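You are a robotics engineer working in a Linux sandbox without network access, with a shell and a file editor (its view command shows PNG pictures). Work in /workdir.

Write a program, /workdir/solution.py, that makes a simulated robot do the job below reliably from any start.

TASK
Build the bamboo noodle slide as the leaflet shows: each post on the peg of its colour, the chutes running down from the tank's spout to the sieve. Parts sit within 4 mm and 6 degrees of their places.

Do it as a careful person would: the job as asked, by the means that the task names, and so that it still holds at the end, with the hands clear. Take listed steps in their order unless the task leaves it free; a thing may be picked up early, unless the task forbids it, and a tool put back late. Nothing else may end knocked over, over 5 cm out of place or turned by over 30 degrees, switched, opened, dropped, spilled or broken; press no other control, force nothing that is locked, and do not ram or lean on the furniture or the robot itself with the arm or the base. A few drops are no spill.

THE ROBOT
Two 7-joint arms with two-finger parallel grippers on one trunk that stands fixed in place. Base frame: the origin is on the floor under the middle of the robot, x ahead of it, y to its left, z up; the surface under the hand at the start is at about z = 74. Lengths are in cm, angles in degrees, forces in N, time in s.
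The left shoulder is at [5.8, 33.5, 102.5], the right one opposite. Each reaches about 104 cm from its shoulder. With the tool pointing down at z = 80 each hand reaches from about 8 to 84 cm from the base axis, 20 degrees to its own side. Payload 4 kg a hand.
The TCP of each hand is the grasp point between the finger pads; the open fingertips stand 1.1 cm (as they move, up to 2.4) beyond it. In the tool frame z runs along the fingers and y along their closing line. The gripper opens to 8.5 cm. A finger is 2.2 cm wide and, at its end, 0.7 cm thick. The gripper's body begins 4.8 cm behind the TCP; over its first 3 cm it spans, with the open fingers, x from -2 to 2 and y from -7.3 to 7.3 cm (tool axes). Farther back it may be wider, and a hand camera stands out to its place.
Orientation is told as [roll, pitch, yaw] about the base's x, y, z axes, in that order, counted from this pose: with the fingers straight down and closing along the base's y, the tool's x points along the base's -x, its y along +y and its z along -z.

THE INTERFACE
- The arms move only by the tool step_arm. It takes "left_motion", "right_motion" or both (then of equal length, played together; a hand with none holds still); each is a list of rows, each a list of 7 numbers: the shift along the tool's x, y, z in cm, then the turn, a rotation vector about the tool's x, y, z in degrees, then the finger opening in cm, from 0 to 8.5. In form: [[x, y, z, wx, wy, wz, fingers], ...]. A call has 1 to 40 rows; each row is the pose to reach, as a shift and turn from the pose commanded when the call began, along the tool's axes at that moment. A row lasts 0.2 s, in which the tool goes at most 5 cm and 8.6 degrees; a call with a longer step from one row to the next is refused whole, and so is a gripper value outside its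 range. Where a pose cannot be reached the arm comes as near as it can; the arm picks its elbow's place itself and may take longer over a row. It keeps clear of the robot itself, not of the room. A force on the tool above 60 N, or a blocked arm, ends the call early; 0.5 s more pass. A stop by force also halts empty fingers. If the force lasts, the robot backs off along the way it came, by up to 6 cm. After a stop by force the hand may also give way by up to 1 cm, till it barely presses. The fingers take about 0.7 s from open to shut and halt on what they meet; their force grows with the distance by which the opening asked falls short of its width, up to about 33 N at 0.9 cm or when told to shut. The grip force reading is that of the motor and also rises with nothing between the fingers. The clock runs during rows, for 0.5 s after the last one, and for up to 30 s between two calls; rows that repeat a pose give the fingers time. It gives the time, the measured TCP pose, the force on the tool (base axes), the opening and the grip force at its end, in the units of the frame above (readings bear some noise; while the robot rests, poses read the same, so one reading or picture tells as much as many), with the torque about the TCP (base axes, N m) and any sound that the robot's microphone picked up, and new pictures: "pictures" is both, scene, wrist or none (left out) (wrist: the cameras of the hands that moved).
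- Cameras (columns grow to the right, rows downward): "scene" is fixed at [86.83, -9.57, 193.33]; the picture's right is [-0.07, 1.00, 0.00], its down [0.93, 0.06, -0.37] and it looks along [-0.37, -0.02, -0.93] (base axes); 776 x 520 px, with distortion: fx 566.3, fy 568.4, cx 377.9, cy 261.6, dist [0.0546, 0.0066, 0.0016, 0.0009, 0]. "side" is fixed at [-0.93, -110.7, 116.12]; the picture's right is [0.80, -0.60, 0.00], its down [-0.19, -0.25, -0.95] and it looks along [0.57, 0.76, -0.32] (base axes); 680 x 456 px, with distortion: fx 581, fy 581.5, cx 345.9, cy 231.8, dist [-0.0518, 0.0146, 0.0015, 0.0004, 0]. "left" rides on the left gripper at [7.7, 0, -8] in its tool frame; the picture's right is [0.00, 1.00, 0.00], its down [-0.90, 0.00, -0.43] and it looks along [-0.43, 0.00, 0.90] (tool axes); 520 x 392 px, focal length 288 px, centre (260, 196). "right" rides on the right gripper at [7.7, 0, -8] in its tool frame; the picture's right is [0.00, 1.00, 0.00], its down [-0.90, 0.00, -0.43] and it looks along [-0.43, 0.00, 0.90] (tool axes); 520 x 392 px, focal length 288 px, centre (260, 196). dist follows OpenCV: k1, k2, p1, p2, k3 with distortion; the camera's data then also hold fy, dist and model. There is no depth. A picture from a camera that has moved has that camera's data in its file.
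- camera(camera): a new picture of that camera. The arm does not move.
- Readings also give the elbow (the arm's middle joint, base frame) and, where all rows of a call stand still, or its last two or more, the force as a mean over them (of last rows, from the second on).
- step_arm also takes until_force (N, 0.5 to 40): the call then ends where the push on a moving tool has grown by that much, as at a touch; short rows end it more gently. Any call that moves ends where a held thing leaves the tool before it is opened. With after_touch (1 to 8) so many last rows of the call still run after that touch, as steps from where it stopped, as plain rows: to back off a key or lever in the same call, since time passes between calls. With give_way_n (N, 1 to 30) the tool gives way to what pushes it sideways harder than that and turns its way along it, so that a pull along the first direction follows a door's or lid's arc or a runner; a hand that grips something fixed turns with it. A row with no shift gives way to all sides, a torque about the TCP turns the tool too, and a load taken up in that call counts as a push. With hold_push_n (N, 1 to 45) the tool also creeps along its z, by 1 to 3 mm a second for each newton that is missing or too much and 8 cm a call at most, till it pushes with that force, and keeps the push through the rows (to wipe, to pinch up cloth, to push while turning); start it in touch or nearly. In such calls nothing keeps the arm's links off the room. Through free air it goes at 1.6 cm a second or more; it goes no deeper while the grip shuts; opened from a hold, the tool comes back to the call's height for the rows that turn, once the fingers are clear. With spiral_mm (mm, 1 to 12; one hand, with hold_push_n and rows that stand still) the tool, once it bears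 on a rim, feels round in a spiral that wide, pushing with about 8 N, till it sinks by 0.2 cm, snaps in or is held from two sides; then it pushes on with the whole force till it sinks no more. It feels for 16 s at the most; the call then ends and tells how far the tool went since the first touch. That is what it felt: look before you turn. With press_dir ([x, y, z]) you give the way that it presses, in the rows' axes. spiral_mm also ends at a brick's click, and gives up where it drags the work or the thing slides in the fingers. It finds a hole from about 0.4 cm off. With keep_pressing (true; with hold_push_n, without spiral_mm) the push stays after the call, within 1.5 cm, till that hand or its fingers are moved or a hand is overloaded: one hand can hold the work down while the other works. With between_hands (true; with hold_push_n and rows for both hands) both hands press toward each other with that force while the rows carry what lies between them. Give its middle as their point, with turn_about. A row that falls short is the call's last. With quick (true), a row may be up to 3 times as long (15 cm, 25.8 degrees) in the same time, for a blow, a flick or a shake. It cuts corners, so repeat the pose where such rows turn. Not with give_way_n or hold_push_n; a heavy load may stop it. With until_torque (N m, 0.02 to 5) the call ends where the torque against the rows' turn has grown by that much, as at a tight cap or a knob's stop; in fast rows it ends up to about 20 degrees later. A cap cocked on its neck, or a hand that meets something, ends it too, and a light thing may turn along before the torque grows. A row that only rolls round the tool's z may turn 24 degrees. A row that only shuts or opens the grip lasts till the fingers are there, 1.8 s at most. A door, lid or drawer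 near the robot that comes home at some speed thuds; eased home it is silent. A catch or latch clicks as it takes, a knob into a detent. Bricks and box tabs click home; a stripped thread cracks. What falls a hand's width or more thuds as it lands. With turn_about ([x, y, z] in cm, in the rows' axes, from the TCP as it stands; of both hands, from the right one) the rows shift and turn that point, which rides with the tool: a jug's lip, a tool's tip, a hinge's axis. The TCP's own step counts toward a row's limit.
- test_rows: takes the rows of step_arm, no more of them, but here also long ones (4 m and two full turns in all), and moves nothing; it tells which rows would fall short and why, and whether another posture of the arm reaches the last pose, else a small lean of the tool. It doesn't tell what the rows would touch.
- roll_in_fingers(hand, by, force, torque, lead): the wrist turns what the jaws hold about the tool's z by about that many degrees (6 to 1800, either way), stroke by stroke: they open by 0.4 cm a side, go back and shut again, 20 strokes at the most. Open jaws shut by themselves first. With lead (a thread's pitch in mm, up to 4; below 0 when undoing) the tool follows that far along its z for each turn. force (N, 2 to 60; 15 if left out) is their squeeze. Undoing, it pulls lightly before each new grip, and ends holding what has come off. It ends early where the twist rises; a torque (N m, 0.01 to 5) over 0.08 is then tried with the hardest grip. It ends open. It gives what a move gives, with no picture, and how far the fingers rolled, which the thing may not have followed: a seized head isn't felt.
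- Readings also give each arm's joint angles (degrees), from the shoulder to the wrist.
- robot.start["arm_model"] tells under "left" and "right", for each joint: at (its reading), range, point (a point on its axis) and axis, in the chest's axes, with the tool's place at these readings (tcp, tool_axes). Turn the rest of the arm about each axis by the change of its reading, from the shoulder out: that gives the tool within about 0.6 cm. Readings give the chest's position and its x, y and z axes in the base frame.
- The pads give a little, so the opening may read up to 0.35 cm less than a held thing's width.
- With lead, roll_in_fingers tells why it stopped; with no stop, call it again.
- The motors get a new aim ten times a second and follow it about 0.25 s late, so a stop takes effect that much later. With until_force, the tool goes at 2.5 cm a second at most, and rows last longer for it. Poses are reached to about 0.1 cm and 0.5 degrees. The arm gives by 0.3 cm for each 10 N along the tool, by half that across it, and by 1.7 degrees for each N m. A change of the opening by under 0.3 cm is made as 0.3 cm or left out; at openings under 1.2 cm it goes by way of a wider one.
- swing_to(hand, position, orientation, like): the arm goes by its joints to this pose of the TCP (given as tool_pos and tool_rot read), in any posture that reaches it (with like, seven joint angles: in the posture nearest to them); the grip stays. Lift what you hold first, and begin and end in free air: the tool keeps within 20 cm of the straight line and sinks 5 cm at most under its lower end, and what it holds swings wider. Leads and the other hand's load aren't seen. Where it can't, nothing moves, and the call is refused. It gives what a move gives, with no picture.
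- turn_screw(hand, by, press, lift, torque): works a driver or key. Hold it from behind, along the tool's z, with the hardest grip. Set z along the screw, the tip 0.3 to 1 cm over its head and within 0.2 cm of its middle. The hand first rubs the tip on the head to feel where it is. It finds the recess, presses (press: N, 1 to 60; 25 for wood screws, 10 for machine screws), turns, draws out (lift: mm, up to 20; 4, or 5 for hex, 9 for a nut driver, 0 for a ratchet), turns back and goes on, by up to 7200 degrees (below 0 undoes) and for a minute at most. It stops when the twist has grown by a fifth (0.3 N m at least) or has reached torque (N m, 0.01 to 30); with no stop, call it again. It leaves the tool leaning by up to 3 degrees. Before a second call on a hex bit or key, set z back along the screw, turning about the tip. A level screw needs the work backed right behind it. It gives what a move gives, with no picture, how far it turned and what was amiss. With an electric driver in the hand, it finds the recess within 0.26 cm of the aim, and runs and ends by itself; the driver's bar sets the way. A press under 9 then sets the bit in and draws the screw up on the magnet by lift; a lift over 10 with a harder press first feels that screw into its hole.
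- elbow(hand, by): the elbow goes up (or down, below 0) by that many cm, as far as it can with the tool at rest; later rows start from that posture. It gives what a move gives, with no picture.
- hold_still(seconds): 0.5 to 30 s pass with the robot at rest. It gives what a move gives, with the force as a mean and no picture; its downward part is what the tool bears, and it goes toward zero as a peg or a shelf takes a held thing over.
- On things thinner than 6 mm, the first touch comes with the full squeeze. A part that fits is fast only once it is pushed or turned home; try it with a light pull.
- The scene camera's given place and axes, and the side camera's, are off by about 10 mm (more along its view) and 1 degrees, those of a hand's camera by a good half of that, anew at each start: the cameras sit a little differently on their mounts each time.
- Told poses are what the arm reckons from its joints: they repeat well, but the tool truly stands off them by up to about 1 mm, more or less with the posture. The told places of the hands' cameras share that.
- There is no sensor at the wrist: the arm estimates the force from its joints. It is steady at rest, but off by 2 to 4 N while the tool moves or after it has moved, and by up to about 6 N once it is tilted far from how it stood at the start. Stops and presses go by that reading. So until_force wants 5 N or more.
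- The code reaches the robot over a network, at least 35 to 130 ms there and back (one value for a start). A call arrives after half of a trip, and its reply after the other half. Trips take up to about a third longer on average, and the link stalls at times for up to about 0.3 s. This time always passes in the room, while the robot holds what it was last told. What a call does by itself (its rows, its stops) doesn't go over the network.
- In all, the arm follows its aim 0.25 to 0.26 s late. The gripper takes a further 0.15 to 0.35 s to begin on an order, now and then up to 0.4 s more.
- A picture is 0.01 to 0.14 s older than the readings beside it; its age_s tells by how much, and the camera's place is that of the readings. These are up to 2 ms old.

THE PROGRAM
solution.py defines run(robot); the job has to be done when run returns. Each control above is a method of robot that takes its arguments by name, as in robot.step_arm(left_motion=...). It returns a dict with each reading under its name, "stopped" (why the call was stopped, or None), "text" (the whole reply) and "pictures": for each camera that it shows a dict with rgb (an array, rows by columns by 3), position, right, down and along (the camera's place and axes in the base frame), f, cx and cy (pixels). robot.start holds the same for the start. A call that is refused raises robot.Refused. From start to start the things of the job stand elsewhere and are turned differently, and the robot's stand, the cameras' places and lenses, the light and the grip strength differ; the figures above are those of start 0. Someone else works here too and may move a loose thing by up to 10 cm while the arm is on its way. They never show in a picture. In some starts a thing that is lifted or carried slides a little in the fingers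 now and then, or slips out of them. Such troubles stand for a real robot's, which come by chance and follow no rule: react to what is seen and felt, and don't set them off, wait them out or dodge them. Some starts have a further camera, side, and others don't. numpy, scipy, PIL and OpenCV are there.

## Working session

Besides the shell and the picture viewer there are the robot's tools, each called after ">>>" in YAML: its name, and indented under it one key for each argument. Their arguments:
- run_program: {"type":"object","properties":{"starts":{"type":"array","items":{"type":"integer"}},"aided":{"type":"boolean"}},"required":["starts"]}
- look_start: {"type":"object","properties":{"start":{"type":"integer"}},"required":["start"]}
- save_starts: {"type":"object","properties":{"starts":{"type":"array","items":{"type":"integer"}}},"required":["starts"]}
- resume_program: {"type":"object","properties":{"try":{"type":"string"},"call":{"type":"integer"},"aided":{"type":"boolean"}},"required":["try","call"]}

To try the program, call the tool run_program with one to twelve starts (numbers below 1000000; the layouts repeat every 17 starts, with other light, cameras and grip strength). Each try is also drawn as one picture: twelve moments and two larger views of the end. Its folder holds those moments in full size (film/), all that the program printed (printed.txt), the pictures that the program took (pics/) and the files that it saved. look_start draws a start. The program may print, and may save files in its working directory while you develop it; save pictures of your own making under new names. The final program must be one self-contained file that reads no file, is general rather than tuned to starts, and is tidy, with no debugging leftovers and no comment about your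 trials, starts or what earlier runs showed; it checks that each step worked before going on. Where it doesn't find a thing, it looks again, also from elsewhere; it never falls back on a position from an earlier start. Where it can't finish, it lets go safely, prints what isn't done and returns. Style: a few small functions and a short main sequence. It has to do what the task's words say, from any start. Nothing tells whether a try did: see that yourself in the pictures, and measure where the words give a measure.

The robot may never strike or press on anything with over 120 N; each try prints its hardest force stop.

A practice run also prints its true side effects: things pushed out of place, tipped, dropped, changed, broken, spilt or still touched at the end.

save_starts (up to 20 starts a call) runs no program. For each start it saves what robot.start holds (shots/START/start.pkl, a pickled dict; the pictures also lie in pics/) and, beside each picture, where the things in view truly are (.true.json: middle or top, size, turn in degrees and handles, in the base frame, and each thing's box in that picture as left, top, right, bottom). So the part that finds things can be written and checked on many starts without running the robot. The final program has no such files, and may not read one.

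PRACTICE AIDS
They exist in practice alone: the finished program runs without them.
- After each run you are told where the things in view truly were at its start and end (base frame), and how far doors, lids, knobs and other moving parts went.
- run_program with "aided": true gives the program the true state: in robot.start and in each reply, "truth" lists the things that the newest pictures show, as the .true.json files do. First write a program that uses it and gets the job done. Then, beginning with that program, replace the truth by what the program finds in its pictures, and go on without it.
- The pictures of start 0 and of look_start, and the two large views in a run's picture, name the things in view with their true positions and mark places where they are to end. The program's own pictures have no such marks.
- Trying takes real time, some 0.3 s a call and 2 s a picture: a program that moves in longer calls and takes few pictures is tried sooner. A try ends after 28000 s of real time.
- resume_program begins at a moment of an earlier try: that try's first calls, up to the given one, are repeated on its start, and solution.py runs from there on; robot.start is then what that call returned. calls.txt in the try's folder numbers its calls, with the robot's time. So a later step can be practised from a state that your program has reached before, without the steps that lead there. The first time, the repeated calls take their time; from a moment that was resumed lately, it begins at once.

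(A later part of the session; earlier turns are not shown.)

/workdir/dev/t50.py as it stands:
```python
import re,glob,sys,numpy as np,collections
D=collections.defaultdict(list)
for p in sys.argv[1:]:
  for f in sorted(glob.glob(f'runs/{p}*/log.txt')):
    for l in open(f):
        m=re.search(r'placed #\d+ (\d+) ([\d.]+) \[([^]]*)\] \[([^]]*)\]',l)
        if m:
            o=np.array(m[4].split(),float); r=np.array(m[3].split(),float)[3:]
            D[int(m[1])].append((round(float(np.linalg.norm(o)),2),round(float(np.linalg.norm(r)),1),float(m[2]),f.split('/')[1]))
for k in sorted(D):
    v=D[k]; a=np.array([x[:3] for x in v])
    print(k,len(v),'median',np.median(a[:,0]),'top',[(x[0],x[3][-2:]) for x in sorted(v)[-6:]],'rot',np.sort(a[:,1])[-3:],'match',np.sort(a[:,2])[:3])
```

>>> run_program:
  starts: [105,106,107,108,109,110,111,112,113,114,115,116]
  aided: false

```text
start 105: the program ran to its end; ended at 727 s after 304 calls; force stops 0; side effects: none; picture: runs/054_start105/film.png
truly, at the start (base frame, cm): noodle slide base middle [49.2, -23.6, 75.7], turned -90.0 degrees; red-banded bamboo post middle [51.0, -2.0, 77.3], turned -90.0 degrees; red-banded bamboo post middle [33.5, 0.4, 77.3], turned -140.0 degrees; yellow-banded bamboo post middle [51.0, 4.2, 79.2], turned -90.0 degrees; yellow-banded bamboo post middle [63.7, 23.0, 78.4], turned -44.0 degrees; blue-banded bamboo post middle [51.0, 10.4, 81.1], turned -90.0 degrees; blue-banded bamboo post middle [57.8, 10.4, 81.1], turned -90.0 degrees; white-banded bamboo post middle [51.0, 16.6, 82.8], turned -90.0 degrees; white-banded bamboo post middle [57.8, 16.6, 82.8], turned -90.0 degrees; bamboo chute middle [45.9, -54.2, 77.2], turned 89.0 degrees; bamboo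 chute middle [52.6, -54.3, 77.2], turned 89.0 degrees; bamboo chute middle [59.4, -54.5, 77.2], turned -91.0 degrees; bamboo water tank middle [40.5, 29.1, 78.0], turned 58.0 degrees; cane spout middle [44.2, 14.5, 75.4], turned 33.0 degrees; tank lid middle [35.2, 6.7, 76.1], turned -90.0 degrees; striped dipping cup middle [43.2, 6.7, 77.1], turned -90.0 degrees
truly, at the end (base frame, cm): noodle slide base middle [49.2, -23.6, 75.7], turned -90.0 degrees; red-banded bamboo post middle [40.1, -21.7, 78.1], turned -90.0 degrees; red-banded bamboo post middle [40.1, -32.7, 78.1], turned -140.0 degrees; yellow-banded bamboo post middle [55.6, -34.1, 80.0], turned -90.0 degrees; yellow-banded bamboo post middle [44.6, -34.0, 80.0], turned -14.0 degrees; blue-banded bamboo post middle [57.4, -18.6, 81.9], turned -90.0 degrees; blue-banded bamboo post middle [57.4, -29.6, 81.9], turned 135.0 degrees; white-banded bamboo post middle [54.8, -11.4, 83.6], turned -93.0 degrees; white-banded bamboo post middle [60.0, -11.4, 83.6], turned -88.0 degrees; bamboo chute middle [40.1, -27.2, 82.0], turned 90.0 degrees; bamboo chute middle [57.4, -24.1, 89.6], turned -90.0 degrees; bamboo chute middle [50.1, -34.1, 85.8], turned -180.0 degrees; bamboo water tank middle [57.4, -12.2, 94.6], turned -91.0 degrees; cane spout middle [57.3, -17.0, 93.9], turned -91.0 degrees; tank lid middle [57.4, -11.5, 99.2], turned -94.0 degrees; striped dipping cup middle [49.8, -19.7, 77.9], turned -90.0 degrees
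Trying again: things have moved.
The slide is built.

start 106: the program ran to its end; ended at 770 s after 305 calls; force stops 0; side effects: none; picture: runs/054_start106/film.png
truly, at the start (base frame, cm): noodle slide base middle [43.6, -9.3, 75.7], turned -87.0 degrees; red-banded bamboo post middle [47.6, 11.9, 77.3], turned 151.0 degrees; red-banded bamboo post middle [35.3, 33.6, 77.3], turned 88.0 degrees; yellow-banded bamboo post middle [51.0, 19.2, 79.2], turned -90.0 degrees; yellow-banded bamboo post middle [32.6, 14.9, 79.2], turned -164.0 degrees; blue-banded bamboo post middle [51.0, 25.4, 81.1], turned -90.0 degrees; blue-banded bamboo post middle [57.8, 25.4, 81.1], turned -90.0 degrees; white-banded bamboo post middle [51.0, 31.6, 82.8], turned -90.0 degrees; white-banded bamboo post middle [57.8, 31.6, 82.8], turned -90.0 degrees; bamboo chute middle [47.3, -41.1, 77.2], turned 87.0 degrees; bamboo chute middle [54.1, -41.4, 77.2], turned 87.0 degrees; bamboo chute middle [60.9, -41.7, 77.2], turned -93.0 degrees; bamboo water tank middle [45.2, 39.7, 78.0], turned 5.0 degrees; cane spout middle [64.1, 34.0, 74.6], turned 153.0 degrees; tank lid middle [29.0, 29.1, 75.7], turned 1.0 degrees; striped dipping cup middle [43.2, 21.7, 77.1], turned -90.0 degrees
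truly, at the end (base frame, cm): noodle slide base middle [43.6, -9.3, 75.7], turned -87.0 degrees; red-banded bamboo post middle [35.0, -18.8, 78.1], turned 140.0 degrees; red-banded bamboo post middle [34.5, -7.8, 78.1], turned -29.0 degrees; yellow-banded bamboo post middle [39.6, -20.0, 80.0], turned -132.0 degrees; yellow-banded bamboo post middle [50.6, -19.5, 80.0], turned -162.0 degrees; blue-banded bamboo post middle [51.6, -3.9, 81.9], turned -87.0 degrees; blue-banded bamboo post middle [52.2, -14.9, 81.9], turned 138.0 degrees; white-banded bamboo post middle [48.6, 3.2, 83.6], turned -88.0 degrees; white-banded bamboo post middle [53.8, 3.4, 83.6], turned -87.0 degrees; bamboo chute middle [34.8, -13.3, 82.0], turned 93.0 degrees; bamboo chute middle [51.9, -9.3, 89.6], turned -87.0 degrees; bamboo chute middle [45.1, -19.7, 85.8], turned -177.0 degrees; bamboo water tank middle [51.3, 2.5, 94.6], turned -87.0 degrees; cane spout middle [51.6, -2.3, 93.9], turned 93.0 degrees; tank lid middle [51.3, 3.2, 99.2], turned -41.0 degrees; striped dipping cup middle [44.1, -5.4, 77.9], turned -101.0 degrees
Trying again: things have moved.
The slide is built.

start 107: the program ran to its end; ended at 662 s after 281 calls; force stops 0; side effects: none; picture: runs/054_start107/film.png
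truly, at the start (base frame, cm): noodle slide base middle [49.2, -23.3, 75.7], turned -90.0 degrees; red-banded bamboo post middle [45.5, -2.3, 77.3], turned 47.0 degrees; red-banded bamboo post middle [56.7, 1.4, 77.3], turned 12.0 degrees; yellow-banded bamboo post middle [44.5, 12.4, 79.2], turned 74.0 degrees; yellow-banded bamboo post middle [62.5, 28.0, 78.4], turned -22.0 degrees; blue-banded bamboo post middle [51.0, 10.4, 81.1], turned -90.0 degrees; blue-banded bamboo post middle [57.8, 10.4, 81.1], turned -90.0 degrees; white-banded bamboo post middle [51.0, 16.6, 82.8], turned -90.0 degrees; white-banded bamboo post middle [57.8, 16.6, 82.8], turned -90.0 degrees; bamboo chute middle [45.0, -55.8, 77.2], turned 91.0 degrees; bamboo chute middle [51.8, -55.8, 77.2], turned 91.0 degrees; bamboo chute middle [59.7, -54.1, 77.2], turned 92.0 degrees; bamboo water tank middle [44.2, 25.3, 78.0], turned -25.0 degrees; cane spout middle [54.5, 17.7, 75.4], turned -91.0 degrees; tank lid middle [30.4, 1.7, 76.0], turned 107.0 degrees; striped dipping cup middle [43.2, 6.7, 77.1], turned -90.0 degrees
truly, at the end (base frame, cm): noodle slide base middle [49.2, -23.3, 75.7], turned -90.0 degrees; red-banded bamboo post middle [40.0, -32.3, 78.1], turned 46.0 degrees; red-banded bamboo post middle [40.1, -21.3, 78.1], turned 13.0 degrees; yellow-banded bamboo post middle [55.5, -33.8, 80.0], turned 74.0 degrees; yellow-banded bamboo post middle [44.6, -33.7, 80.0], turned -22.0 degrees; blue-banded bamboo post middle [57.4, -18.3, 81.9], turned -90.0 degrees; blue-banded bamboo post middle [57.4, -29.3, 81.9], turned 75.0 degrees; white-banded bamboo post middle [54.8, -11.1, 83.6], turned -105.0 degrees; white-banded bamboo post middle [60.1, -11.1, 83.6],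 turned -90.0 degrees; bamboo chute middle [57.4, -23.8, 89.6], turned -90.0 degrees; bamboo chute middle [50.0, -33.7, 85.8], turned -180.0 degrees; bamboo chute middle [40.1, -26.8, 82.0], turned 90.0 degrees; bamboo water tank middle [57.5, -11.9, 94.6], turned -89.0 degrees; cane spout middle [57.6, -16.7, 93.9], turned 92.0 degrees; tank lid middle [57.5, -11.2, 99.2], turned 34.0 degrees; striped dipping cup middle [48.8, -27.3, 77.9], turned -90.0 degrees
The slide is built.

start 108: the program ran to its end; ended at 770 s after 311 calls; force stops 0; side effects: none; picture: runs/054_start108/film.png
truly, at the start (base frame, cm): noodle slide base middle [46.6, -23.3, 75.7], turned -90.0 degrees; red-banded bamboo post middle [47.5, -2.7, 77.3], turned 106.0 degrees; red-banded bamboo post middle [33.0, 22.4, 75.2], turned -3.0 degrees; yellow-banded bamboo post middle [51.0, 4.2, 79.2], turned -90.0 degrees; yellow-banded bamboo post middle [74.9, 17.2, 78.4], turned -128.0 degrees; blue-banded bamboo post middle [51.0, 10.4, 81.1], turned -90.0 degrees; blue-banded bamboo post middle [57.8, 10.4, 81.1], turned -90.0 degrees; white-banded bamboo post middle [51.0, 16.6, 82.8], turned -90.0 degrees; white-banded bamboo post middle [57.8, 16.6, 82.8], turned -90.0 degrees; bamboo chute middle [46.9, -55.0, 77.2], turned 92.0 degrees; bamboo chute middle [53.7, -54.8, 77.2], turned 92.0 degrees; bamboo chute middle [60.5, -54.6, 77.2], turned -88.0 degrees; bamboo water tank middle [39.5, 21.9, 78.5], turned -3.0 degrees; cane spout middle [63.5, 23.6, 74.6], turned 13.0 degrees; tank lid middle [55.0, 25.7, 75.3], turned 148.0 degrees; striped dipping cup middle [40.7, 2.6, 77.1], turned 171.0 degrees
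truly, at the end (base frame, cm): noodle slide base middle [46.6, -23.3, 75.7], turned -90.0 degrees; red-banded bamboo post middle [37.5, -32.4, 78.1], turned 120.0 degrees; red-banded bamboo post middle [37.5, -21.4, 78.1], turned 165.0 degrees; yellow-banded bamboo post middle [53.0, -33.9, 80.0], turned -90.0 degrees; yellow-banded bamboo post middle [42.0, -33.8, 80.0], turned 171.0 degrees; blue-banded bamboo post middle [54.8, -18.3, 81.9], turned -90.0 degrees; blue-banded bamboo post middle [54.8, -29.4, 81.9], turned 135.0 degrees; white-banded bamboo post middle [52.2, -11.2, 83.6], turned -90.0 degrees; white-banded bamboo post middle [57.5, -11.2, 83.6], turned -90.0 degrees; bamboo chute middle [54.8, -23.9, 89.6], turned -90.0 degrees; bamboo chute middle [47.5, -33.8, 85.8], turned 180.0 degrees; bamboo chute middle [37.5, -26.9, 82.0], turned 90.0 degrees; bamboo water tank middle [54.8, -12.0, 94.6], turned -91.0 degrees; cane spout middle [54.8, -16.7, 93.9], turned -90.0 degrees; tank lid middle [54.8, -11.3, 99.2], turned 88.0 degrees; striped dipping cup middle [47.3, -19.6, 77.9], turned 170.0 degrees
The slide is built.

start 109: the program ran to its end; ended at 749 s after 316 calls; force stops 0; side effects: none; picture: runs/054_start109/film.png
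truly, at the start (base frame, cm): noodle slide base middle [43.0, -8.8, 75.7], turned -91.0 degrees; red-banded bamboo post middle [46.0, 13.0, 77.3], turned -90.0 degrees; red-banded bamboo post middle [35.5, 39.2, 76.5], turned -126.0 degrees; yellow-banded bamboo post middle [46.0, 19.2, 79.2], turned -90.0 degrees; yellow-banded bamboo post middle [61.1, 32.3, 78.4], turned 105.0 degrees; blue-banded bamboo post middle [46.0, 25.4, 81.1], turned -90.0 degrees; blue-banded bamboo post middle [52.8, 25.4, 81.1], turned -90.0 degrees; white-banded bamboo post middle [46.0, 31.6, 82.8], turned -90.0 degrees; white-banded bamboo post middle [52.8, 31.6, 82.8], turned -90.0 degrees; bamboo chute middle [41.1, -40.9, 77.2], turned 90.0 degrees; bamboo chute middle [47.9, -40.8, 77.2], turned 90.0 degrees; bamboo chute middle [54.7, -40.8, 77.2], turned -90.0 degrees; bamboo water tank middle [44.1, 40.7, 78.0], turned 2.0 degrees; cane spout middle [37.1, 31.6, 75.4], turned 150.0 degrees; tank lid middle [30.2, 21.7, 76.1], turned -90.0 degrees; striped dipping cup middle [38.2, 21.7, 77.1], turned -90.0 degrees
truly, at the end (base frame, cm): noodle slide base middle [43.0, -8.8, 75.7], turned -92.0 degrees; red-banded bamboo post middle [34.0, -6.7, 78.1], turned -92.0 degrees; red-banded bamboo post middle [33.7, -17.7, 78.1], turned -143.0 degrees; yellow-banded bamboo post middle [49.2, -19.5, 80.0], turned -92.0 degrees; yellow-banded bamboo post middle [38.2, -19.2, 80.0], turned 104.0 degrees; blue-banded bamboo post middle [51.1, -15.0, 81.9], turned 104.0 degrees; blue-banded bamboo post middle [51.4, -4.0, 81.9], turned -91.0 degrees; white-banded bamboo post middle [48.9, 3.2, 83.6], turned -91.0 degrees; white-banded bamboo post middle [54.2, 3.1, 83.6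], turned -91.0 degrees; bamboo chute middle [51.3, -9.6, 89.6], turned -92.0 degrees; bamboo chute middle [43.7, -19.3, 85.8], turned 178.0 degrees; bamboo chute middle [33.8, -12.2, 82.0], turned 88.0 degrees; bamboo water tank middle [51.5, 2.4, 94.6], turned -91.0 degrees; cane spout middle [51.5, -2.4, 93.9], turned 90.0 degrees; tank lid middle [51.6, 3.3, 99.2], turned -91.0 degrees; striped dipping cup middle [43.7, -5.1, 77.9], turned -92.0 degrees
The slide is built.

start 110: the program ran to its end; ended at 847 s after 347 calls; force stops 0; side effects: none; picture: runs/054_start110/film.png
truly, at the start (base frame, cm): noodle slide base middle [47.4, -24.4, 75.7], turned -88.0 degrees; red-banded bamboo post middle [42.7, -2.1, 77.3], turned -3.0 degrees; red-banded bamboo post middle [77.6, 22.2, 76.5], turned 128.0 degrees; yellow-banded bamboo post middle [51.0, 4.2, 79.2], turned -90.0 degrees; yellow-banded bamboo post middle [37.2, -2.7, 79.2], turned -15.0 degrees; blue-banded bamboo post middle [51.0, 10.4, 81.1], turned -90.0 degrees; blue-banded bamboo post middle [57.8, 10.4, 81.1], turned -90.0 degrees; white-banded bamboo post middle [51.0, 16.6, 82.8], turned -90.0 degrees; white-banded bamboo post middle [57.8, 16.6, 82.8], turned -90.0 degrees; bamboo chute middle [46.5, -55.7, 77.2], turned 84.0 degrees; bamboo chute middle [53.2, -56.4, 77.2], turned 84.0 degrees; bamboo chute middle [60.1, -64.2, 77.2], turned 89.0 degrees; bamboo water tank middle [42.4, 14.3, 78.8], turned -90.0 degrees; cane spout middle [56.5, 0.8, 75.4], turned -21.0 degrees; tank lid middle [30.3, -1.4, 76.0], turned -83.0 degrees; striped dipping cup middle [43.2, 6.7, 77.1], turned -90.0 degrees
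truly, at the end (base frame, cm): noodle slide base middle [47.4, -24.4, 75.7], turned -88.0 degrees; red-banded bamboo post middle [38.6, -33.7, 78.1], turned 0.0 degrees; red-banded bamboo post middle [38.3, -22.7, 78.1], turned 27.0 degrees; yellow-banded bamboo post middle [54.1, -34.7, 80.0], turned -88.0 degrees; yellow-banded bamboo post middle [43.1, -35.0, 80.0], turned -14.0 degrees; blue-banded bamboo post middle [55.5, -19.2, 81.9], turned -88.0 degrees; blue-banded bamboo post middle [55.8, -30.1, 81.9], turned 137.0 degrees; white-banded bamboo post middle [52.7, -12.1, 83.6], turned -88.0 degrees; white-banded bamboo post middle [57.9, -11.9, 83.6], turned -88.0 degrees; bamboo chute middle [55.7, -24.7, 89.6], turned -88.0 degrees; bamboo chute middle [48.6, -34.8, 85.8], turned -178.0 degrees; bamboo chute middle [38.4, -28.2, 82.0], turned 92.0 degrees; bamboo water tank middle [55.3, -12.8, 94.6], turned -88.0 degrees; cane spout middle [55.4, -17.5, 93.9], turned 91.0 degrees; tank lid middle [55.2, -12.0, 99.2], turned -155.0 degrees; striped dipping cup middle [47.1, -28.4, 77.9], turned 136.0 degrees
Trying again: the tub does not sit in its place.
Trying again: the right hand was stopped on its way.
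Trying again: the right hand was stopped on its way.
Trying again: things have moved.
Trying again: things have moved.
The slide is built.

start 111: the program ran to its end; ended at 793 s after 321 calls; force stops 0; side effects: none; picture: runs/054_start111/film.png
truly, at the start (base frame, cm): noodle slide base middle [47.0, -24.0, 75.7], turned -90.0 degrees; red-banded bamboo post middle [50.9, -2.4, 77.3], turned -90.0 degrees; red-banded bamboo post middle [56.0, 2.7, 77.3], turned -59.0 degrees; yellow-banded bamboo post middle [50.9, 3.8, 79.2], turned -90.0 degrees; yellow-banded bamboo post middle [63.5, -17.2, 78.4], turned 164.0 degrees; blue-banded bamboo post middle [50.9, 10.0, 81.1], turned -90.0 degrees; blue-banded bamboo post middle [57.7, 10.1, 81.1], turned -90.0 degrees; white-banded bamboo post middle [50.8, 16.2, 82.8], turned -90.0 degrees; white-banded bamboo post middle [57.6, 16.3, 82.8], turned -90.0 degrees; bamboo chute middle [46.0, -56.2, 77.2], turned 99.0 degrees; bamboo chute middle [52.7, -55.1, 77.2], turned 99.0 degrees; bamboo chute middle [59.4, -54.0, 77.2], turned -81.0 degrees; bamboo water tank middle [42.2, 13.9, 78.8], turned -90.0 degrees; cane spout middle [30.2, -17.7, 74.6], turned -125.0 degrees; tank lid middle [33.3, -2.0, 76.1], turned -38.0 degrees; striped dipping cup middle [43.5, -1.5, 77.1], turned -106.0 degrees
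truly, at the end (base frame, cm): noodle slide base middle [47.0, -24.0, 75.7], turned -90.0 degrees; red-banded bamboo post middle [37.9, -33.1, 78.1], turned -44.0 degrees; red-banded bamboo post middle [37.9, -22.1, 78.1], turned -104.0 degrees; yellow-banded bamboo post middle [42.4, -34.5, 80.0], turned -134.0 degrees; yellow-banded bamboo post middle [53.4, -34.4, 80.0], turned 165.0 degrees; blue-banded bamboo post middle [55.2, -19.0, 81.9], turned -90.0 degrees; blue-banded bamboo post middle [55.2, -30.0, 81.9], turned 75.0 degrees; white-banded bamboo post middle [52.6, -11.8, 83.6], turned -90.0 degrees; white-banded bamboo post middle [57.8, -11.8, 83.6], turned -90.0 degrees; bamboo chute middle [38.0, -27.6, 82.0], turned 90.0 degrees; bamboo chute middle [55.2, -24.5, 89.6], turned -90.0 degrees; bamboo chute middle [47.9, -34.5, 85.8], turned -180.0 degrees; bamboo water tank middle [55.2, -12.6, 94.6], turned -90.0 degrees; cane spout middle [55.3, -17.3, 93.9], turned 91.0 degrees; tank lid middle [55.3, -11.8, 99.2], turned -37.0 degrees; striped dipping cup middle [47.6, -20.1, 77.9], turned -105.0 degrees
Trying again: things have moved.
The slide is built.

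start 112: the program ran to its end; ended at 735 s after 294 calls; force stops 0; side effects: none; picture: runs/054_start112/film.png
truly, at the start (base frame, cm): noodle slide base middle [43.9, -25.4, 75.7], turned 2.0 degrees; red-banded bamboo post middle [44.1, -2.9, 77.3], turned -65.0 degrees; red-banded bamboo post middle [54.8, 0.1, 77.3], turned -53.0 degrees; yellow-banded bamboo post middle [46.0, 4.2, 79.2], turned -90.0 degrees; yellow-banded bamboo post middle [50.6, -0.6, 79.2], turned -173.0 degrees; blue-banded bamboo post middle [46.0, 10.4, 81.1], turned -90.0 degrees; blue-banded bamboo post middle [52.8, 10.4, 81.1], turned -90.0 degrees; white-banded bamboo post middle [46.0, 16.6, 82.8], turned -90.0 degrees; white-banded bamboo post middle [52.8, 16.6, 82.8], turned -90.0 degrees; bamboo chute middle [39.5, -54.1, 77.2], turned 89.0 degrees; bamboo chute middle [46.3, -54.2, 77.2], turned 89.0 degrees; bamboo chute middle [55.6, -57.5, 76.9], turned -113.0 degrees; bamboo water tank middle [60.1, 27.7, 78.0], turned 36.0 degrees; cane spout middle [32.2, 15.4, 75.4], turned -118.0 degrees; tank lid middle [56.6, -6.6, 75.8], turned -170.0 degrees; striped dipping cup middle [39.2, 8.6, 77.1], turned 99.0 degrees
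truly, at the end (base frame, cm): noodle slide base middle [43.9, -25.4, 75.7], turned 2.0 degrees; red-banded bamboo post middle [53.3, -34.2, 78.1], turned -50.0 degrees; red-banded bamboo post middle [42.3, -34.5, 78.1], turned -67.0 degrees; yellow-banded bamboo post middle [54.6, -29.7, 80.0], turned -88.0 degrees; yellow-banded bamboo post middle [54.2, -18.8, 80.0], turned -171.0 degrees; blue-banded bamboo post middle [49.7, -17.0, 81.9], turned 17.0 degrees; blue-banded bamboo post middle [38.7, -17.3, 81.9], turned -88.0 degrees; white-banded bamboo post middle [31.4, -15.0, 83.6], turned -88.0 degrees; white-banded bamboo post middle [31.6, -20.2, 83.6], turned -148.0 degrees; bamboo chute middle [44.2, -17.2, 89.6], turned 2.0 degrees; bamboo chute middle [54.4, -24.2, 85.8], turned -88.0 degrees; bamboo chute middle [47.8, -34.4, 82.0], turned -178.0 degrees; bamboo water tank middle [32.3, -17.6, 94.6], turned 2.0 degrees; cane spout middle [37.0, -17.4, 93.9], turned -178.0 degrees; tank lid middle [31.5, -17.6, 99.2], turned -161.0 degrees; striped dipping cup middle [48.0, -25.7, 77.9], turned 97.0 degrees
Trying again: things have moved.
The slide is built.

start 113: the program ran to its end; ended at 765 s after 318 calls; force stops 0; side effects: none; picture: runs/054_start113/film.png
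truly, at the start (base frame, cm): noodle slide base middle [47.0, -24.0, 75.7], turned -90.0 degrees; red-banded bamboo post middle [48.0, -3.0, 77.3], turned -125.0 degrees; red-banded bamboo post middle [73.4, 2.2, 76.5], turned -145.0 degrees; yellow-banded bamboo post middle [51.0, 4.2, 79.2], turned -90.0 degrees; yellow-banded bamboo post middle [29.7, -19.8, 78.4], turned 52.0 degrees; blue-banded bamboo post middle [51.0, 10.4, 81.1], turned -90.0 degrees; blue-banded bamboo post middle [57.8, 10.4, 81.1], turned -90.0 degrees; white-banded bamboo post middle [51.0, 16.6, 82.8], turned -90.0 degrees; white-banded bamboo post middle [57.8, 16.6, 82.8], turned -90.0 degrees; bamboo chute middle [46.5, -53.7, 77.2], turned 92.0 degrees; bamboo chute middle [53.3, -53.5, 77.2], turned 92.0 degrees; bamboo chute middle [60.1, -53.3, 77.2], turned -88.0 degrees; bamboo water tank middle [56.9, 28.1, 78.0], turned -80.0 degrees; cane spout middle [64.8, 17.1, 74.6], turned -3.0 degrees; tank lid middle [29.7, 5.9, 75.8], turned 2.0 degrees; striped dipping cup middle [44.9, 9.6, 77.1], turned 8.0 degrees
truly, at the end (base frame, cm): noodle slide base middle [47.0, -24.0, 75.7], turned -90.0 degrees; red-banded bamboo post middle [37.9, -33.1, 78.1], turned 175.0 degrees; red-banded bamboo post middle [37.9, -22.1, 78.1], turned -176.0 degrees; yellow-banded bamboo post middle [53.5, -34.5, 80.0], turned -90.0 degrees; yellow-banded bamboo post middle [42.4, -34.5, 80.0], turned 36.0 degrees; blue-banded bamboo post middle [55.2, -18.9, 81.9], turned -90.0 degrees; blue-banded bamboo post middle [55.2, -29.9, 81.9], turned 75.0 degrees; white-banded bamboo post middle [52.6, -11.8, 83.6], turned -90.0 degrees; white-banded bamboo post middle [57.8, -11.8, 83.6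], turned -90.0 degrees; bamboo chute middle [37.9, -27.5, 82.0], turned 90.0 degrees; bamboo chute middle [55.2, -24.4, 89.6], turned -90.0 degrees; bamboo chute middle [48.0, -34.5, 85.8], turned 180.0 degrees; bamboo water tank middle [55.3, -12.6, 94.6], turned -89.0 degrees; cane spout middle [55.4, -17.4, 93.9], turned -88.0 degrees; tank lid middle [55.3, -11.9, 99.2], turned -72.0 degrees; striped dipping cup middle [46.7, -27.9, 77.9], turned -56.0 degrees
Trying again: the cup did not lift.
Trying again: things have moved.
Trying again: the right hand was stopped on its way.
Trying again: things have moved.
The slide is built.

start 114: the program ran to its end; ended at 880 s after 355 calls; force stops 0; side effects: none; picture: runs/054_start114/film.png
truly, at the start (base frame, cm): noodle slide base middle [46.2, -21.9, 75.7], turned 6.0 degrees; red-banded bamboo post middle [51.0, -2.0, 77.3], turned -90.0 degrees; red-banded bamboo post middle [47.1, 15.7, 77.3], turned 98.0 degrees; yellow-banded bamboo post middle [51.0, 4.2, 79.2], turned -90.0 degrees; yellow-banded bamboo post middle [58.3, 26.4, 78.4], turned -41.0 degrees; blue-banded bamboo post middle [51.0, 10.4, 81.1], turned -90.0 degrees; blue-banded bamboo post middle [57.8, 10.4, 81.1], turned -90.0 degrees; white-banded bamboo post middle [51.0, 16.6, 82.8], turned -90.0 degrees; white-banded bamboo post middle [57.8, 16.6, 82.8], turned -90.0 degrees; bamboo chute middle [44.9, -56.2, 77.2], turned 108.0 degrees; bamboo chute middle [51.3, -54.1, 77.2], turned 108.0 degrees; bamboo chute middle [57.8, -52.0, 77.2], turned -72.0 degrees; bamboo water tank middle [71.4, 25.4, 78.0], turned 127.0 degrees; cane spout middle [33.6, 23.0, 74.6], turned 134.0 degrees; tank lid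 middle [35.2, 6.7, 76.1], turned -90.0 degrees; striped dipping cup middle [43.2, 6.7, 77.1], turned -90.0 degrees
truly, at the end (base frame, cm): noodle slide base middle [46.2, -21.8, 75.7], turned 6.0 degrees; red-banded bamboo post middle [56.2, -29.9, 78.1], turned -84.0 degrees; red-banded bamboo post middle [45.3, -31.0, 78.1], turned -114.0 degrees; yellow-banded bamboo post middle [55.9, -14.3, 80.0], turned -83.0 degrees; yellow-banded bamboo post middle [57.1, -25.3, 80.0], turned -50.0 degrees; blue-banded bamboo post middle [51.3, -13.0, 81.9], turned 21.0 degrees; blue-banded bamboo post middle [40.3, -14.2, 81.9], turned -84.0 degrees; white-banded bamboo post middle [33.5, -17.6, 83.6], turned -157.0 degrees; white-banded bamboo post middle [32.9, -12.4, 83.6], turned -84.0 degrees; bamboo chute middle [50.8, -30.5, 82.0], turned -174.0 degrees; bamboo chute middle [56.5, -19.8, 85.8], turned -84.0 degrees; bamboo chute middle [45.8, -13.6, 89.6], turned 6.0 degrees; bamboo water tank middle [33.9, -14.9, 94.6], turned 6.0 degrees; cane spout middle [38.7, -14.4, 93.9], turned 6.0 degrees; tank lid middle [33.2, -15.0, 99.2], turned -83.0 degrees; striped dipping cup middle [50.3, -21.8, 77.9], turned -83.0 degrees
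Trying again: the right hand was stopped on its way.
Trying again: the sieve cannot be reached.
Trying again: things have moved.
The slide is built.

start 115: the program ran to its end; ended at 742 s after 309 calls; force stops 0; side effects: none; picture: runs/054_start115/film.png
truly, at the start (base frame, cm): noodle slide base middle [52.0, -14.0, 75.7], turned -90.0 degrees; red-banded bamboo post middle [46.5, 7.8, 77.3], turned 83.0 degrees; red-banded bamboo post middle [82.4, 20.7, 76.5], turned 164.0 degrees; yellow-banded bamboo post middle [56.0, 14.2, 79.2], turned -90.0 degrees; yellow-banded bamboo post middle [47.8, 24.1, 79.2], turned -128.0 degrees; blue-banded bamboo post middle [56.0, 20.4, 81.1], turned -90.0 degrees; blue-banded bamboo post middle [62.8, 20.4, 81.1], turned -90.0 degrees; white-banded bamboo post middle [56.0, 26.6, 82.8], turned -90.0 degrees; white-banded bamboo post middle [62.8, 26.6, 82.8], turned -90.0 degrees; bamboo chute middle [53.0, -44.8, 77.2], turned 93.0 degrees; bamboo chute middle [60.5, -53.3, 77.2], turned -87.0 degrees; bamboo chute middle [66.5, -44.1, 77.2], turned -87.0 degrees; bamboo water tank middle [48.3, 33.3, 78.0], turned 93.0 degrees; cane spout middle [56.8, 33.8, 74.6], turned 31.0 degrees; tank lid middle [37.5, 32.1, 75.7], turned -5.0 degrees; striped dipping cup middle [48.2, 16.7, 77.1], turned -90.0 degrees
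truly, at the end (base frame, cm): noodle slide base middle [52.0, -14.0, 75.7], turned -90.0 degrees; red-banded bamboo post middle [42.9, -23.1, 78.1], turned 83.0 degrees; red-banded bamboo post middle [42.9, -12.1, 78.1], turned 75.0 degrees; yellow-banded bamboo post middle [58.4, -24.5, 80.0], turned -90.0 degrees; yellow-banded bamboo post middle [47.4, -24.5, 80.0], turned 157.0 degrees; blue-banded bamboo post middle [60.2, -20.0, 81.9], turned 135.0 degrees; blue-banded bamboo post middle [60.2, -9.0, 81.9], turned -105.0 degrees; white-banded bamboo post middle [57.6, -1.8, 83.6], turned -90.0 degrees; white-banded bamboo post middle [62.8, -1.8, 83.6], turned -74.0 degrees; bamboo chute middle [43.0, -17.6, 82.0], turned 90.0 degrees; bamboo chute middle [60.2, -14.5, 89.6], turned -90.0 degrees; bamboo chute middle [53.0, -24.5, 85.8], turned 180.0 degrees; bamboo water tank middle [60.2, -2.5, 94.6], turned -90.0 degrees; cane spout middle [60.2, -7.3, 93.9], turned -91.0 degrees; tank lid middle [60.2, -1.8, 99.2], turned -169.0 degrees; striped dipping cup middle [51.7, -17.9, 77.9], turned -60.0 degrees
Trying again: things have moved.
Trying again: the spout cannot be placed in this grip.
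The slide is built.

start 116: the program ran to its end; ended at 652 s after 279 calls; force stops 0; side effects: none; picture: runs/054_start116/film.png
truly, at the start (base frame, cm): noodle slide base middle [52.1, -28.3, 75.7], turned -90.0 degrees; red-banded bamboo post middle [56.0, -7.0, 77.3], turned -90.0 degrees; red-banded bamboo post middle [40.5, 18.8, 76.5], turned 89.0 degrees; yellow-banded bamboo post middle [56.0, -0.8, 79.2], turned -90.0 degrees; yellow-banded bamboo post middle [73.4, 15.2, 78.4], turned 116.0 degrees; blue-banded bamboo post middle [56.0, 5.4, 81.1], turned -90.0 degrees; blue-banded bamboo post middle [62.8, 5.4, 81.1], turned -90.0 degrees; white-banded bamboo post middle [56.0, 11.6, 82.8], turned -90.0 degrees; white-banded bamboo post middle [62.8, 11.6, 82.8], turned -90.0 degrees; bamboo chute middle [52.1, -60.1, 77.2], turned 87.0 degrees; bamboo chute middle [58.9, -60.5, 77.2], turned 87.0 degrees; bamboo chute middle [72.6, -67.2, 76.9], turned -16.0 degrees; bamboo water tank middle [52.1, 23.2, 78.0], turned -83.0 degrees; cane spout middle [32.2, 11.6, 74.6], turned 114.0 degrees; tank lid middle [62.7, 19.8, 75.3], turned 147.0 degrees; striped dipping cup middle [48.2, 1.7, 77.1], turned -90.0 degrees
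truly, at the end (base frame, cm): noodle slide base middle [52.1, -28.3, 75.7], turned -90.0 degrees; red-banded bamboo post middle [43.0, -26.4, 78.1], turned -90.0 degrees; red-banded bamboo post middle [43.0, -37.4, 78.1], turned 89.0 degrees; yellow-banded bamboo post middle [58.5, -38.7, 80.0], turned -90.0 degrees; yellow-banded bamboo post middle [47.5, -38.7, 80.0], turned 116.0 degrees; blue-banded bamboo post middle [60.2, -23.3, 81.9], turned -90.0 degrees; blue-banded bamboo post middle [60.3, -34.2, 81.9], turned 90.0 degrees; white-banded bamboo post middle [57.6, -16.1, 83.6], turned -105.0 degrees; white-banded bamboo post middle [62.9, -16.0, 83.6], turned -89.0 degrees; bamboo chute middle [60.3, -28.7, 89.6], turned -90.0 degrees; bamboo chute middle [53.0, -38.8, 85.8], turned -180.0 degrees; bamboo chute middle [43.0, -31.9, 82.0], turned 90.0 degrees; bamboo water tank middle [60.3, -16.8, 94.6], turned -89.0 degrees; cane spout middle [60.4, -21.6, 93.9], turned -87.0 degrees; tank lid middle [60.3, -16.1, 99.2], turned 148.0 degrees; striped dipping cup middle [52.7, -24.4, 77.9], turned -89.0 degrees
The slide is built.
```

```bash
cd /workdir && grep -h " slide #" runs/054_*/log.txt | cut -c1-120; for s in 110 113 114 115; do echo == $s; grep -n -B3 -A1 "TROUBLE" runs/054_start$s/log.txt | grep -v "^--" | cut -c1-210 | grep -B3 -A1 -v "xx" | grep -B3 -A1 "stopped\|lift\|reached\|placed in"; done; python dev/t50.py 054 | cut -c1-200
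```

```text
[277 667s] slide #89 0 0.2 [ 1.9 -4.   0.3] [-0.05 -0.39  0.17 -0.17  0.06 -0.08] spout [ 57.46 -17.29  94.18] yaw -110.
[283 680s] slide #93 0 0.2 [-0.3 -3.9  1. ] [ 0.04 -0.07  0.13 -0.11  0.16  0.13] spout [ 57.54 -17.    94.15] yaw -146.
[289 693s] slide #97 0 1.05 [-2.2 -2.3  0.9] [ 0.05  0.08  0.11  0.1  -0.05 -0.3 ] spout [ 57.51 -16.83  94.32] yaw 60.5
[291 697s] slide #98 0.1 1.6 [-1.5 -0.7  0.8] [-0.02  0.32  0.12 -0.1  -0.06  0.2 ] 17 None spout [ 57.44 -16.6   94.33]
[288 725s] slide #88 0 1.1 [ 0.5 -1.7 -0.4] [ 0.04  0.1   0.16 -0.24 -0.12  0.08] spout [51.63 -2.15 94.17] yaw -63.7 ti
[290 729s] slide #89 0.1 1.45 [-0.3 -0.5 -0.9] [-0.1   0.29  0.05  0.06 -0.1  -0.22] 17 None spout [51.49 -1.95 94.07] y
[265 616s] slide #86 0 1.5 [-1.2  1.  -2.6] [-0.07  0.06  0.13 -0.25  0.3  -0.31] spout [ 57.62 -16.5   94.13] yaw 0.1 t
[267 620s] slide #87 0.1 1.55 [-3.3 -0.1 -1.3] [ 0.01  0.32  0.11 -0.25  0.2   0.19] 17 None spout [ 57.69 -16.23  94.12
[295 724s] slide #91 0 1.1 [ 0.1 -1.6  1.7] [ 0.01  0.12  0.19 -0.24 -0.31 -0.15] spout [ 54.77 -16.56  94.21] yaw -1.3 
[297 728s] slide #92 0.1 1.5 [0.2 0.3 1.9] [-0.04  0.24  0.01 -0.13  0.09  0.14] 17 None spout [ 54.7  -16.43  94.03] ya
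[296 695s] slide #96 0 1.45 [ 1.1  0.3 -2.7] [ 0.06  0.14  0.1   0.18 -0.06 -0.15] spout [51.68 -2.3  94.12] yaw -1.7 ti
[298 700s] slide #97 0.1 1.3 [ 1.1 -1.1 -0.9] [ 0.05  0.32  0.1  -0.25  0.19  0.12] 17 None spout [51.65 -2.13 94.11] ya
[300 704s] slide #98 0 1.35 [ 0.1  0.8 -2.1] [-0.1   0.29  0.09  0.14  0.23  0.02] 17 None spout [51.5  -2.15 94.11] yaw
[332 811s] slide #99 0 1.4 [-0.6 -0.9  0.3] [ 0.02  0.05  0.03 -0.06 -0.15 -0.02] spout [ 55.53 -17.3   94.05] yaw -23.5
[334 815s] slide #100 0.1 1.5 [-0.1 -0.2  0.2] [-0.04  0.34  0.16  0.03  0.05  0.07] 17 None spout [ 55.46 -17.    94.19
[306 757s] slide #89 0 1.2 [ 0.5 -1.3  0.7] [-0.01  0.14  0.19  0.16 -0.12  0.19] spout [ 55.1  -17.14  94.21] yaw 1.0 t
[308 761s] slide #90 0.1 1.5 [ 0.8 -1.7  0.1] [-0.03  0.22  0.06 -0.14  0.07 -0.11] 17 None spout [ 55.07 -17.07  94.07]
[279 700s] slide #87 0 1.25 [-0.1  0.1 -1.4] [-0.13 -0.02  0.1   0.21 -0.01  0.13] spout [ 36.96 -17.45  94.12] yaw 86.5
[281 704s] slide #88 0.1 1.4 [-0.1  1.9 -0.2] [-0.27  0.04  0.08 -0.36 -0.24 -0.02] 17 None spout [ 36.83 -17.4   94.09]
[302 720s] slide #90 0 1.0 [0.4 0.5 0.1] [ 0.    0.09  0.08  0.02 -0.13 -0.13] spout [ 55.22 -17.3   94.1 ] yaw 0.5 tilt
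[304 724s] slide #91 0.1 1.5 [1.5 2.7 0. ] [-0.1   0.35  0.07 -0.08  0.07  0.37] 17 None spout [ 55.1  -17.03  94.09] ya
[340 839s] slide #93 0 1.35 [ 0.8  0.  -2.2] [-0.12 -0.01  0.16  0.17 -0.33 -0.24] spout [ 38.52 -14.38  94.17] yaw 27.5
[342 843s] slide #94 0.1 1.45 [-0.5 -1.9 -2.7] [-0.27  0.03  0.16 -0.07  0.05  0.36] 17 None spout [ 38.36 -14.36  94.18
[290 700s] slide #92 0 1.15 [-0.2 -0.8  0.6] [ 0.05  0.05  0.13 -0.33 -0.16 -0.13] spout [60.29 -7.28 94.14] yaw 179.8 t
[292 704s] slide #93 0.1 1.3 [-1.  -0.7  0.8] [-0.08  0.29  0.12  0.27  0.12  0.05] 17 None spout [60.15 -7.02 94.14] ya
[294 708s] slide #94 0 1.3 [-1.4 -0.8  0.6] [-0.02  0.29  0.04 -0.03 -0.07  0.1 ] 17 None spout [60.21 -7.03 94.06] yaw 
[296 712s] slide #95 -0.1 1.35 [-1.7 -0.1  1.8] [ 0.07  0.35 -0.06 -0.13  0.13 -0.05] 17 None spout [60.3  -6.97 93.95] 
[264 617s] slide #86 0 1.5 [-2.  -1.5 -1. ] [ 0.05  0.12  0.05 -0.41  0.11 -0.14] spout [ 60.51 -21.65  94.06] yaw -105.
[266 621s] slide #87 0.1 1.45 [-1.5 -1.1  0.5] [-0.09  0.29  0.13  0.2  -0.17 -0.04] 17 None spout [ 60.38 -21.46  94.15
== 110
56-[57 161s] plan 0 right 0.1 tub [ 39.35 -15.14  77.77] yaw -88.2 tilt 0.4 [ 36.92 -11.22  79.9   -3.72  -2.16 211.81] [ 44.33 -15.1   79.75  -0.15   4.7   91.82] False
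69-[72 190s] measure #10 0.65 [ 0.03  0.14  0.   -0.   -0.   -0.01] cup [32.91 26.48 76.28] yaw 179.7 tilt 0.0 
70-[74 194s] grasp None 5.52 5.56 37.8 [-0.04 -0.15 -0.11  0.1   0.3   0.01]
71-[76 198s] travel right [ 48.   -20.42  82.82] stopped in row 8 (right hand): the held thing left the tool; the commanded pose is now the measured one [  8.05 -36.61  -7.14  -0.1   -0.     1.51] [ 52.8  46.1 
72:[76 198s] TROUBLE 1 the right hand was stopped on its way
73-[77 205s] travel right [ 42. -62. 108.] None [ 0.    0.01  0.03  0.   -0.1  -0.  ] [-24.5  21.2  22.2  75.1  -7.8  85.2  46. ]
256-[268 648s] measure #77 0.64 [ 0.03  0.05 -0.    0.   -0.   -0.2 ] tank [42.41 14.4  78.8 ] yaw -89.7 tilt 0.0 
257-[270 653s] grasp None 5.81 5.78 38.0 [ 0.08 -0.1   0.02 -0.22  0.04  0.49]
258-[272 658s] travel right [ 52.84 -15.71 100.94] stopped in row 8 (right hand): the held thing left the tool; the commanded pose is now the measured one [  5.98 -17.73  14.07  -0.12   0.07   0.85] [ 25.4  43.
259:[272 658s] TROUBLE 15 the right hand was stopped on its way
260-[273 661s] travel right [42.72  2.71 96.53] None [-0.03 -0.02 -0.03  0.13  0.06  0.09] [ 18.9  39.2 -43.5  76.1  23.2  75.5  98.2]
== 113
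65-[65 175s] travel right [44.72  9.33 83.84] None [-0.1  -0.07 -0.   -0.02 -0.1   0.14] [ 44.8  44.9  -3.5  79.3   1.5  52.4 -62.4]
66-[66 175s] measure #9 0.7 [-0.13 -0.14 -0.14 -3.32  1.57 -0.01] cup [44.84  9.71 77.08] yaw -179.3 tilt 0.0 
67-[68 179s] grasp None 5.47 5.56 31.4 [-0.06 -0.13  0.12  3.42 -1.6   0.16]
68:[69 180s] TROUBLE 2 the cup did not lift
69-[70 186s] travel right [ 42. -62. 108.] None [-0.02  0.03  0.06 -0.1  -0.   -0.2 ] [-26.3  21.1  19.6  74.9  -7.   85.2  45.4]
--
148-[154 384s] travel right [ 43.91 -54.79  96.53] None [-0.06 -0.01  0.   -0.12  0.08  0.11] [-39.8  24.1 -11.2  92.    1.8  66.6 128.5]
154-[163 410s] measure #36 0.77 [ 0.05  0.09  0.    0.   -0.    0.  ] chute [ 39.92 -51.63  77.27] yaw 94.4 tilt 0.0 
155-[165 415s] grasp None 4.15 4.16 33.0 [-0.09 -0.01 -0.08 -0.21  0.08  0.09]
156-[167 419s] travel right [ 46.   -25.73  87.9 ] stopped in row 9 (right hand): the held thing left the tool; the commanded pose is now the measured one [-2.74 12.29 -0.36  0.2  -0.29 -2.51] [-20.6  33.2 -36.
157:[167 419s] TROUBLE 8 the right hand was stopped on its way
158-[168 423s] travel right [ 55.47 -28.12  98.84] None [-0.08 -0.06  0.    0.31 -0.07  0.18] [ -4.7  37.8 -31.   70.1  26.2  87.4  33.7]
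== 114
78-[80 225s] measure #13 0.73 [ 0.05 -0.01  0.   -0.   -0.   -0.  ] sieve [ 39.47 -65.74  76.37] yaw -179.9 tilt 0.0 
79-[82 229s] grasp None 1.07 1.05 39.9 [-0.06  0.01 -0.05  0.12  0.34  0.22]
80-[84 234s] travel right [ 45.29 -25.3   87.31] stopped in row 10 (right hand): the held thing left the tool; the commanded pose is now the measured one [-4.32 32.96  0.4   0.52 -0.34 49.03] [ -25.7   36.3    
81:[84 234s] TROUBLE 3 the right hand was stopped on its way
82-[85 237s] travel right [ 43.83 -57.58  96.53] None [ 0.04  0.02 -0.04  0.09  0.2   0.19] [ -25.    24.     8.5   91.4    0.    65.6 -107.3]
98-[115 298s] travel left [ 62.9   15.73 107.41] None [ 0.01  0.04 -0.01 -0.1  -0.1   0.08] [  31.1   48.9   31.9   29.9  -10.4  107.8 -101.4]
99-[117 300s] travel left [ 41.77  28.91 107.41] None [ 0.05  0.08 -0.05 -0.1   0.    0.2 ] [  47.3    9.8   35.7   93.6    7.8   81.3 -103. ]
100-[118 300s] search 0.21 sieve [ 45.32 -62.19  78.58] yaw -179.0 tilt 10.9 
101:[118 300s] TROUBLE 3 the sieve cannot be reached
102-[119 310s] travel left [ 42.  62. 108.] None [ 0.17 -0.08  0.03  0.1   0.   -0.3 ] [-45.8  21.3 -10.   74.3   3.5  84.9  35.8]
== 115
264-[272 647s] load #84 0.65 [-0.49 -0.04  0.29  0.82 11.41 -0.43] 1.2 spout [53.67 -6.09 94.72] yaw -21.5 tilt 80.4 
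265-[272 647s] site #85 0.49 [ 0.01  0.01  0.    0.    0.   -0.25] base [ 52.16 -13.95  75.71] yaw -89.9 tilt 0.0 
266-[272 647s] support #86 0.41 [ 0.03  0.04  0.    0.    0.   -0.04] tank [60.34 -2.53 94.6 ] yaw -91.0 tilt 0.0 
267:[272 647s] TROUBLE 17 the spout cannot be placed in this grip
268-[273 654s] travel left [44.1  13.3  79.96] None [-0.06 -0.    0.05  0.18  0.28 -0.17] [ 50.4  44.4  -5.4 112.7  60.7  51.1  81.7]
0 14 median 0.09 top [(0.1, '10'), (0.1, '15'), (0.12, '05'), (0.12, '16'), (0.4, '10'), (0.41, '10')] rot [0.7 0.8 1. ] match [0.25 0.46 0.46]
1 24 median 0.06 top [(0.1, '11'), (0.1, '11'), (0.12, '10'), (0.13, '14'), (0.13, '10'), (0.14, '14')] rot [0. 0. 0.] match [0.46 0.52 0.54]
2 24 median 0.06 top [(0.09, '10'), (0.1, '09'), (0.1, '05'), (0.1, '05'), (0.11, '09'), (0.11, '14')] rot [0. 0. 0.] match [0.39 0.44 0.52]
3 24 median 0.09 top [(0.13, '09'), (0.14, '15'), (0.16, '10'), (0.17, '08'), (0.18, '12'), (0.18, '16')] rot [0.2 0.2 0.3] match [0.62 0.63 0.65]
4 12 median 0.08 top [(0.08, '13'), (0.09, '07'), (0.12, '05'), (0.19, '15'), (0.19, '11'), (0.2, '16')] rot [0.4 0.6 1.7] match [0.34 0.38 0.41]
5 12 median 0.055 top [(0.06, '08'), (0.09, '10'), (0.1, '12'), (0.15, '14'), (0.24, '05'), (0.24, '11')] rot [0.  0.  0.4] match [0.27 0.33 0.34]
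6 12 median 0.06 top [(0.06, '11'), (0.07, '10'), (0.08, '15'), (0.08, '08'), (0.1, '16'), (0.13, '09')] rot [0. 0. 0.] match [0.38 0.39 0.4 ]
7 13 median 0.09 top [(0.09, '15'), (0.09, '05'), (0.11, '16'), (0.16, '09'), (0.39, '07'), (0.52, '14')] rot [0.  0.5 1.4] match [0.32 0.38 0.38]
8 24 median 0.065 top [(0.1, '16'), (0.1, '12'), (0.11, '05'), (0.12, '09'), (0.12, '11'), (0.15, '11')] rot [0.2 0.3 0.7] match [0.49 0.51 0.57]
9 24 median 0.04 top [(0.07, '07'), (0.08, '08'), (0.08, '08'), (0.08, '07'), (0.1, '10'), (0.15, '13')] rot [0.3 0.5 0.5] match [0.54 0.6  0.6 ]
10 12 median 0.08 top [(0.08, '11'), (0.09, '07'), (0.1, '12'), (0.12, '10'), (0.21, '13'), (0.31, '14')] rot [0.  0.3 0.3] match [0.36 0.36 0.37]
11 13 median 0.06 top [(0.09, '12'), (0.09, '06'), (0.1, '09'), (0.15, '16'), (0.3, '15'), (0.42, '06')] rot [0.  0.7 0.7] match [0.34 0.35 0.36]
12 13 median 0.07 top [(0.11, '10'), (0.13, '15'), (0.13, '12'), (0.49, '13'), (0.69, '16'), (0.7, '08')] rot [2.5 2.8 2.8] match [0.37 0.4  0.41]
13 12 median 0.065 top [(0.07, '12'), (0.08, '16'), (0.12, '09'), (0.16, '13'), (0.21, '10'), (0.54, '14')] rot [0.  0.  2.1] match [0.33 0.34 0.35]
14 24 median 0.03 top [(0.05, '15'), (0.05, '12'), (0.06, '05'), (0.06, '07'), (0.06, '12'), (0.07, '14')] rot [0.2 0.2 0.3] match [0.6  0.62 0.62]
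15 12 median 0.04 top [(0.04, '08'), (0.04, '16'), (0.04, '12'), (0.05, '14'), (0.06, '10'), (0.12, '05')] rot [0.5 0.5 0.7] match [0.54 0.56 0.56]
16 24 median 0.09 top [(0.15, '06'), (0.15, '13'), (0.18, '14'), (0.18, '08'), (0.2, '05'), (0.23, '10')] rot [0. 0. 0.] match [0.51 0.55 0.56]
17 24 median 0.11499999999999999 top [(0.16, '12'), (0.18, '10'), (0.18, '13'), (0.19, '13'), (0.25, '09'), (0.3, '07')] rot [3.6 3.7 4.7] match [0.41 0.41 0.41]
```

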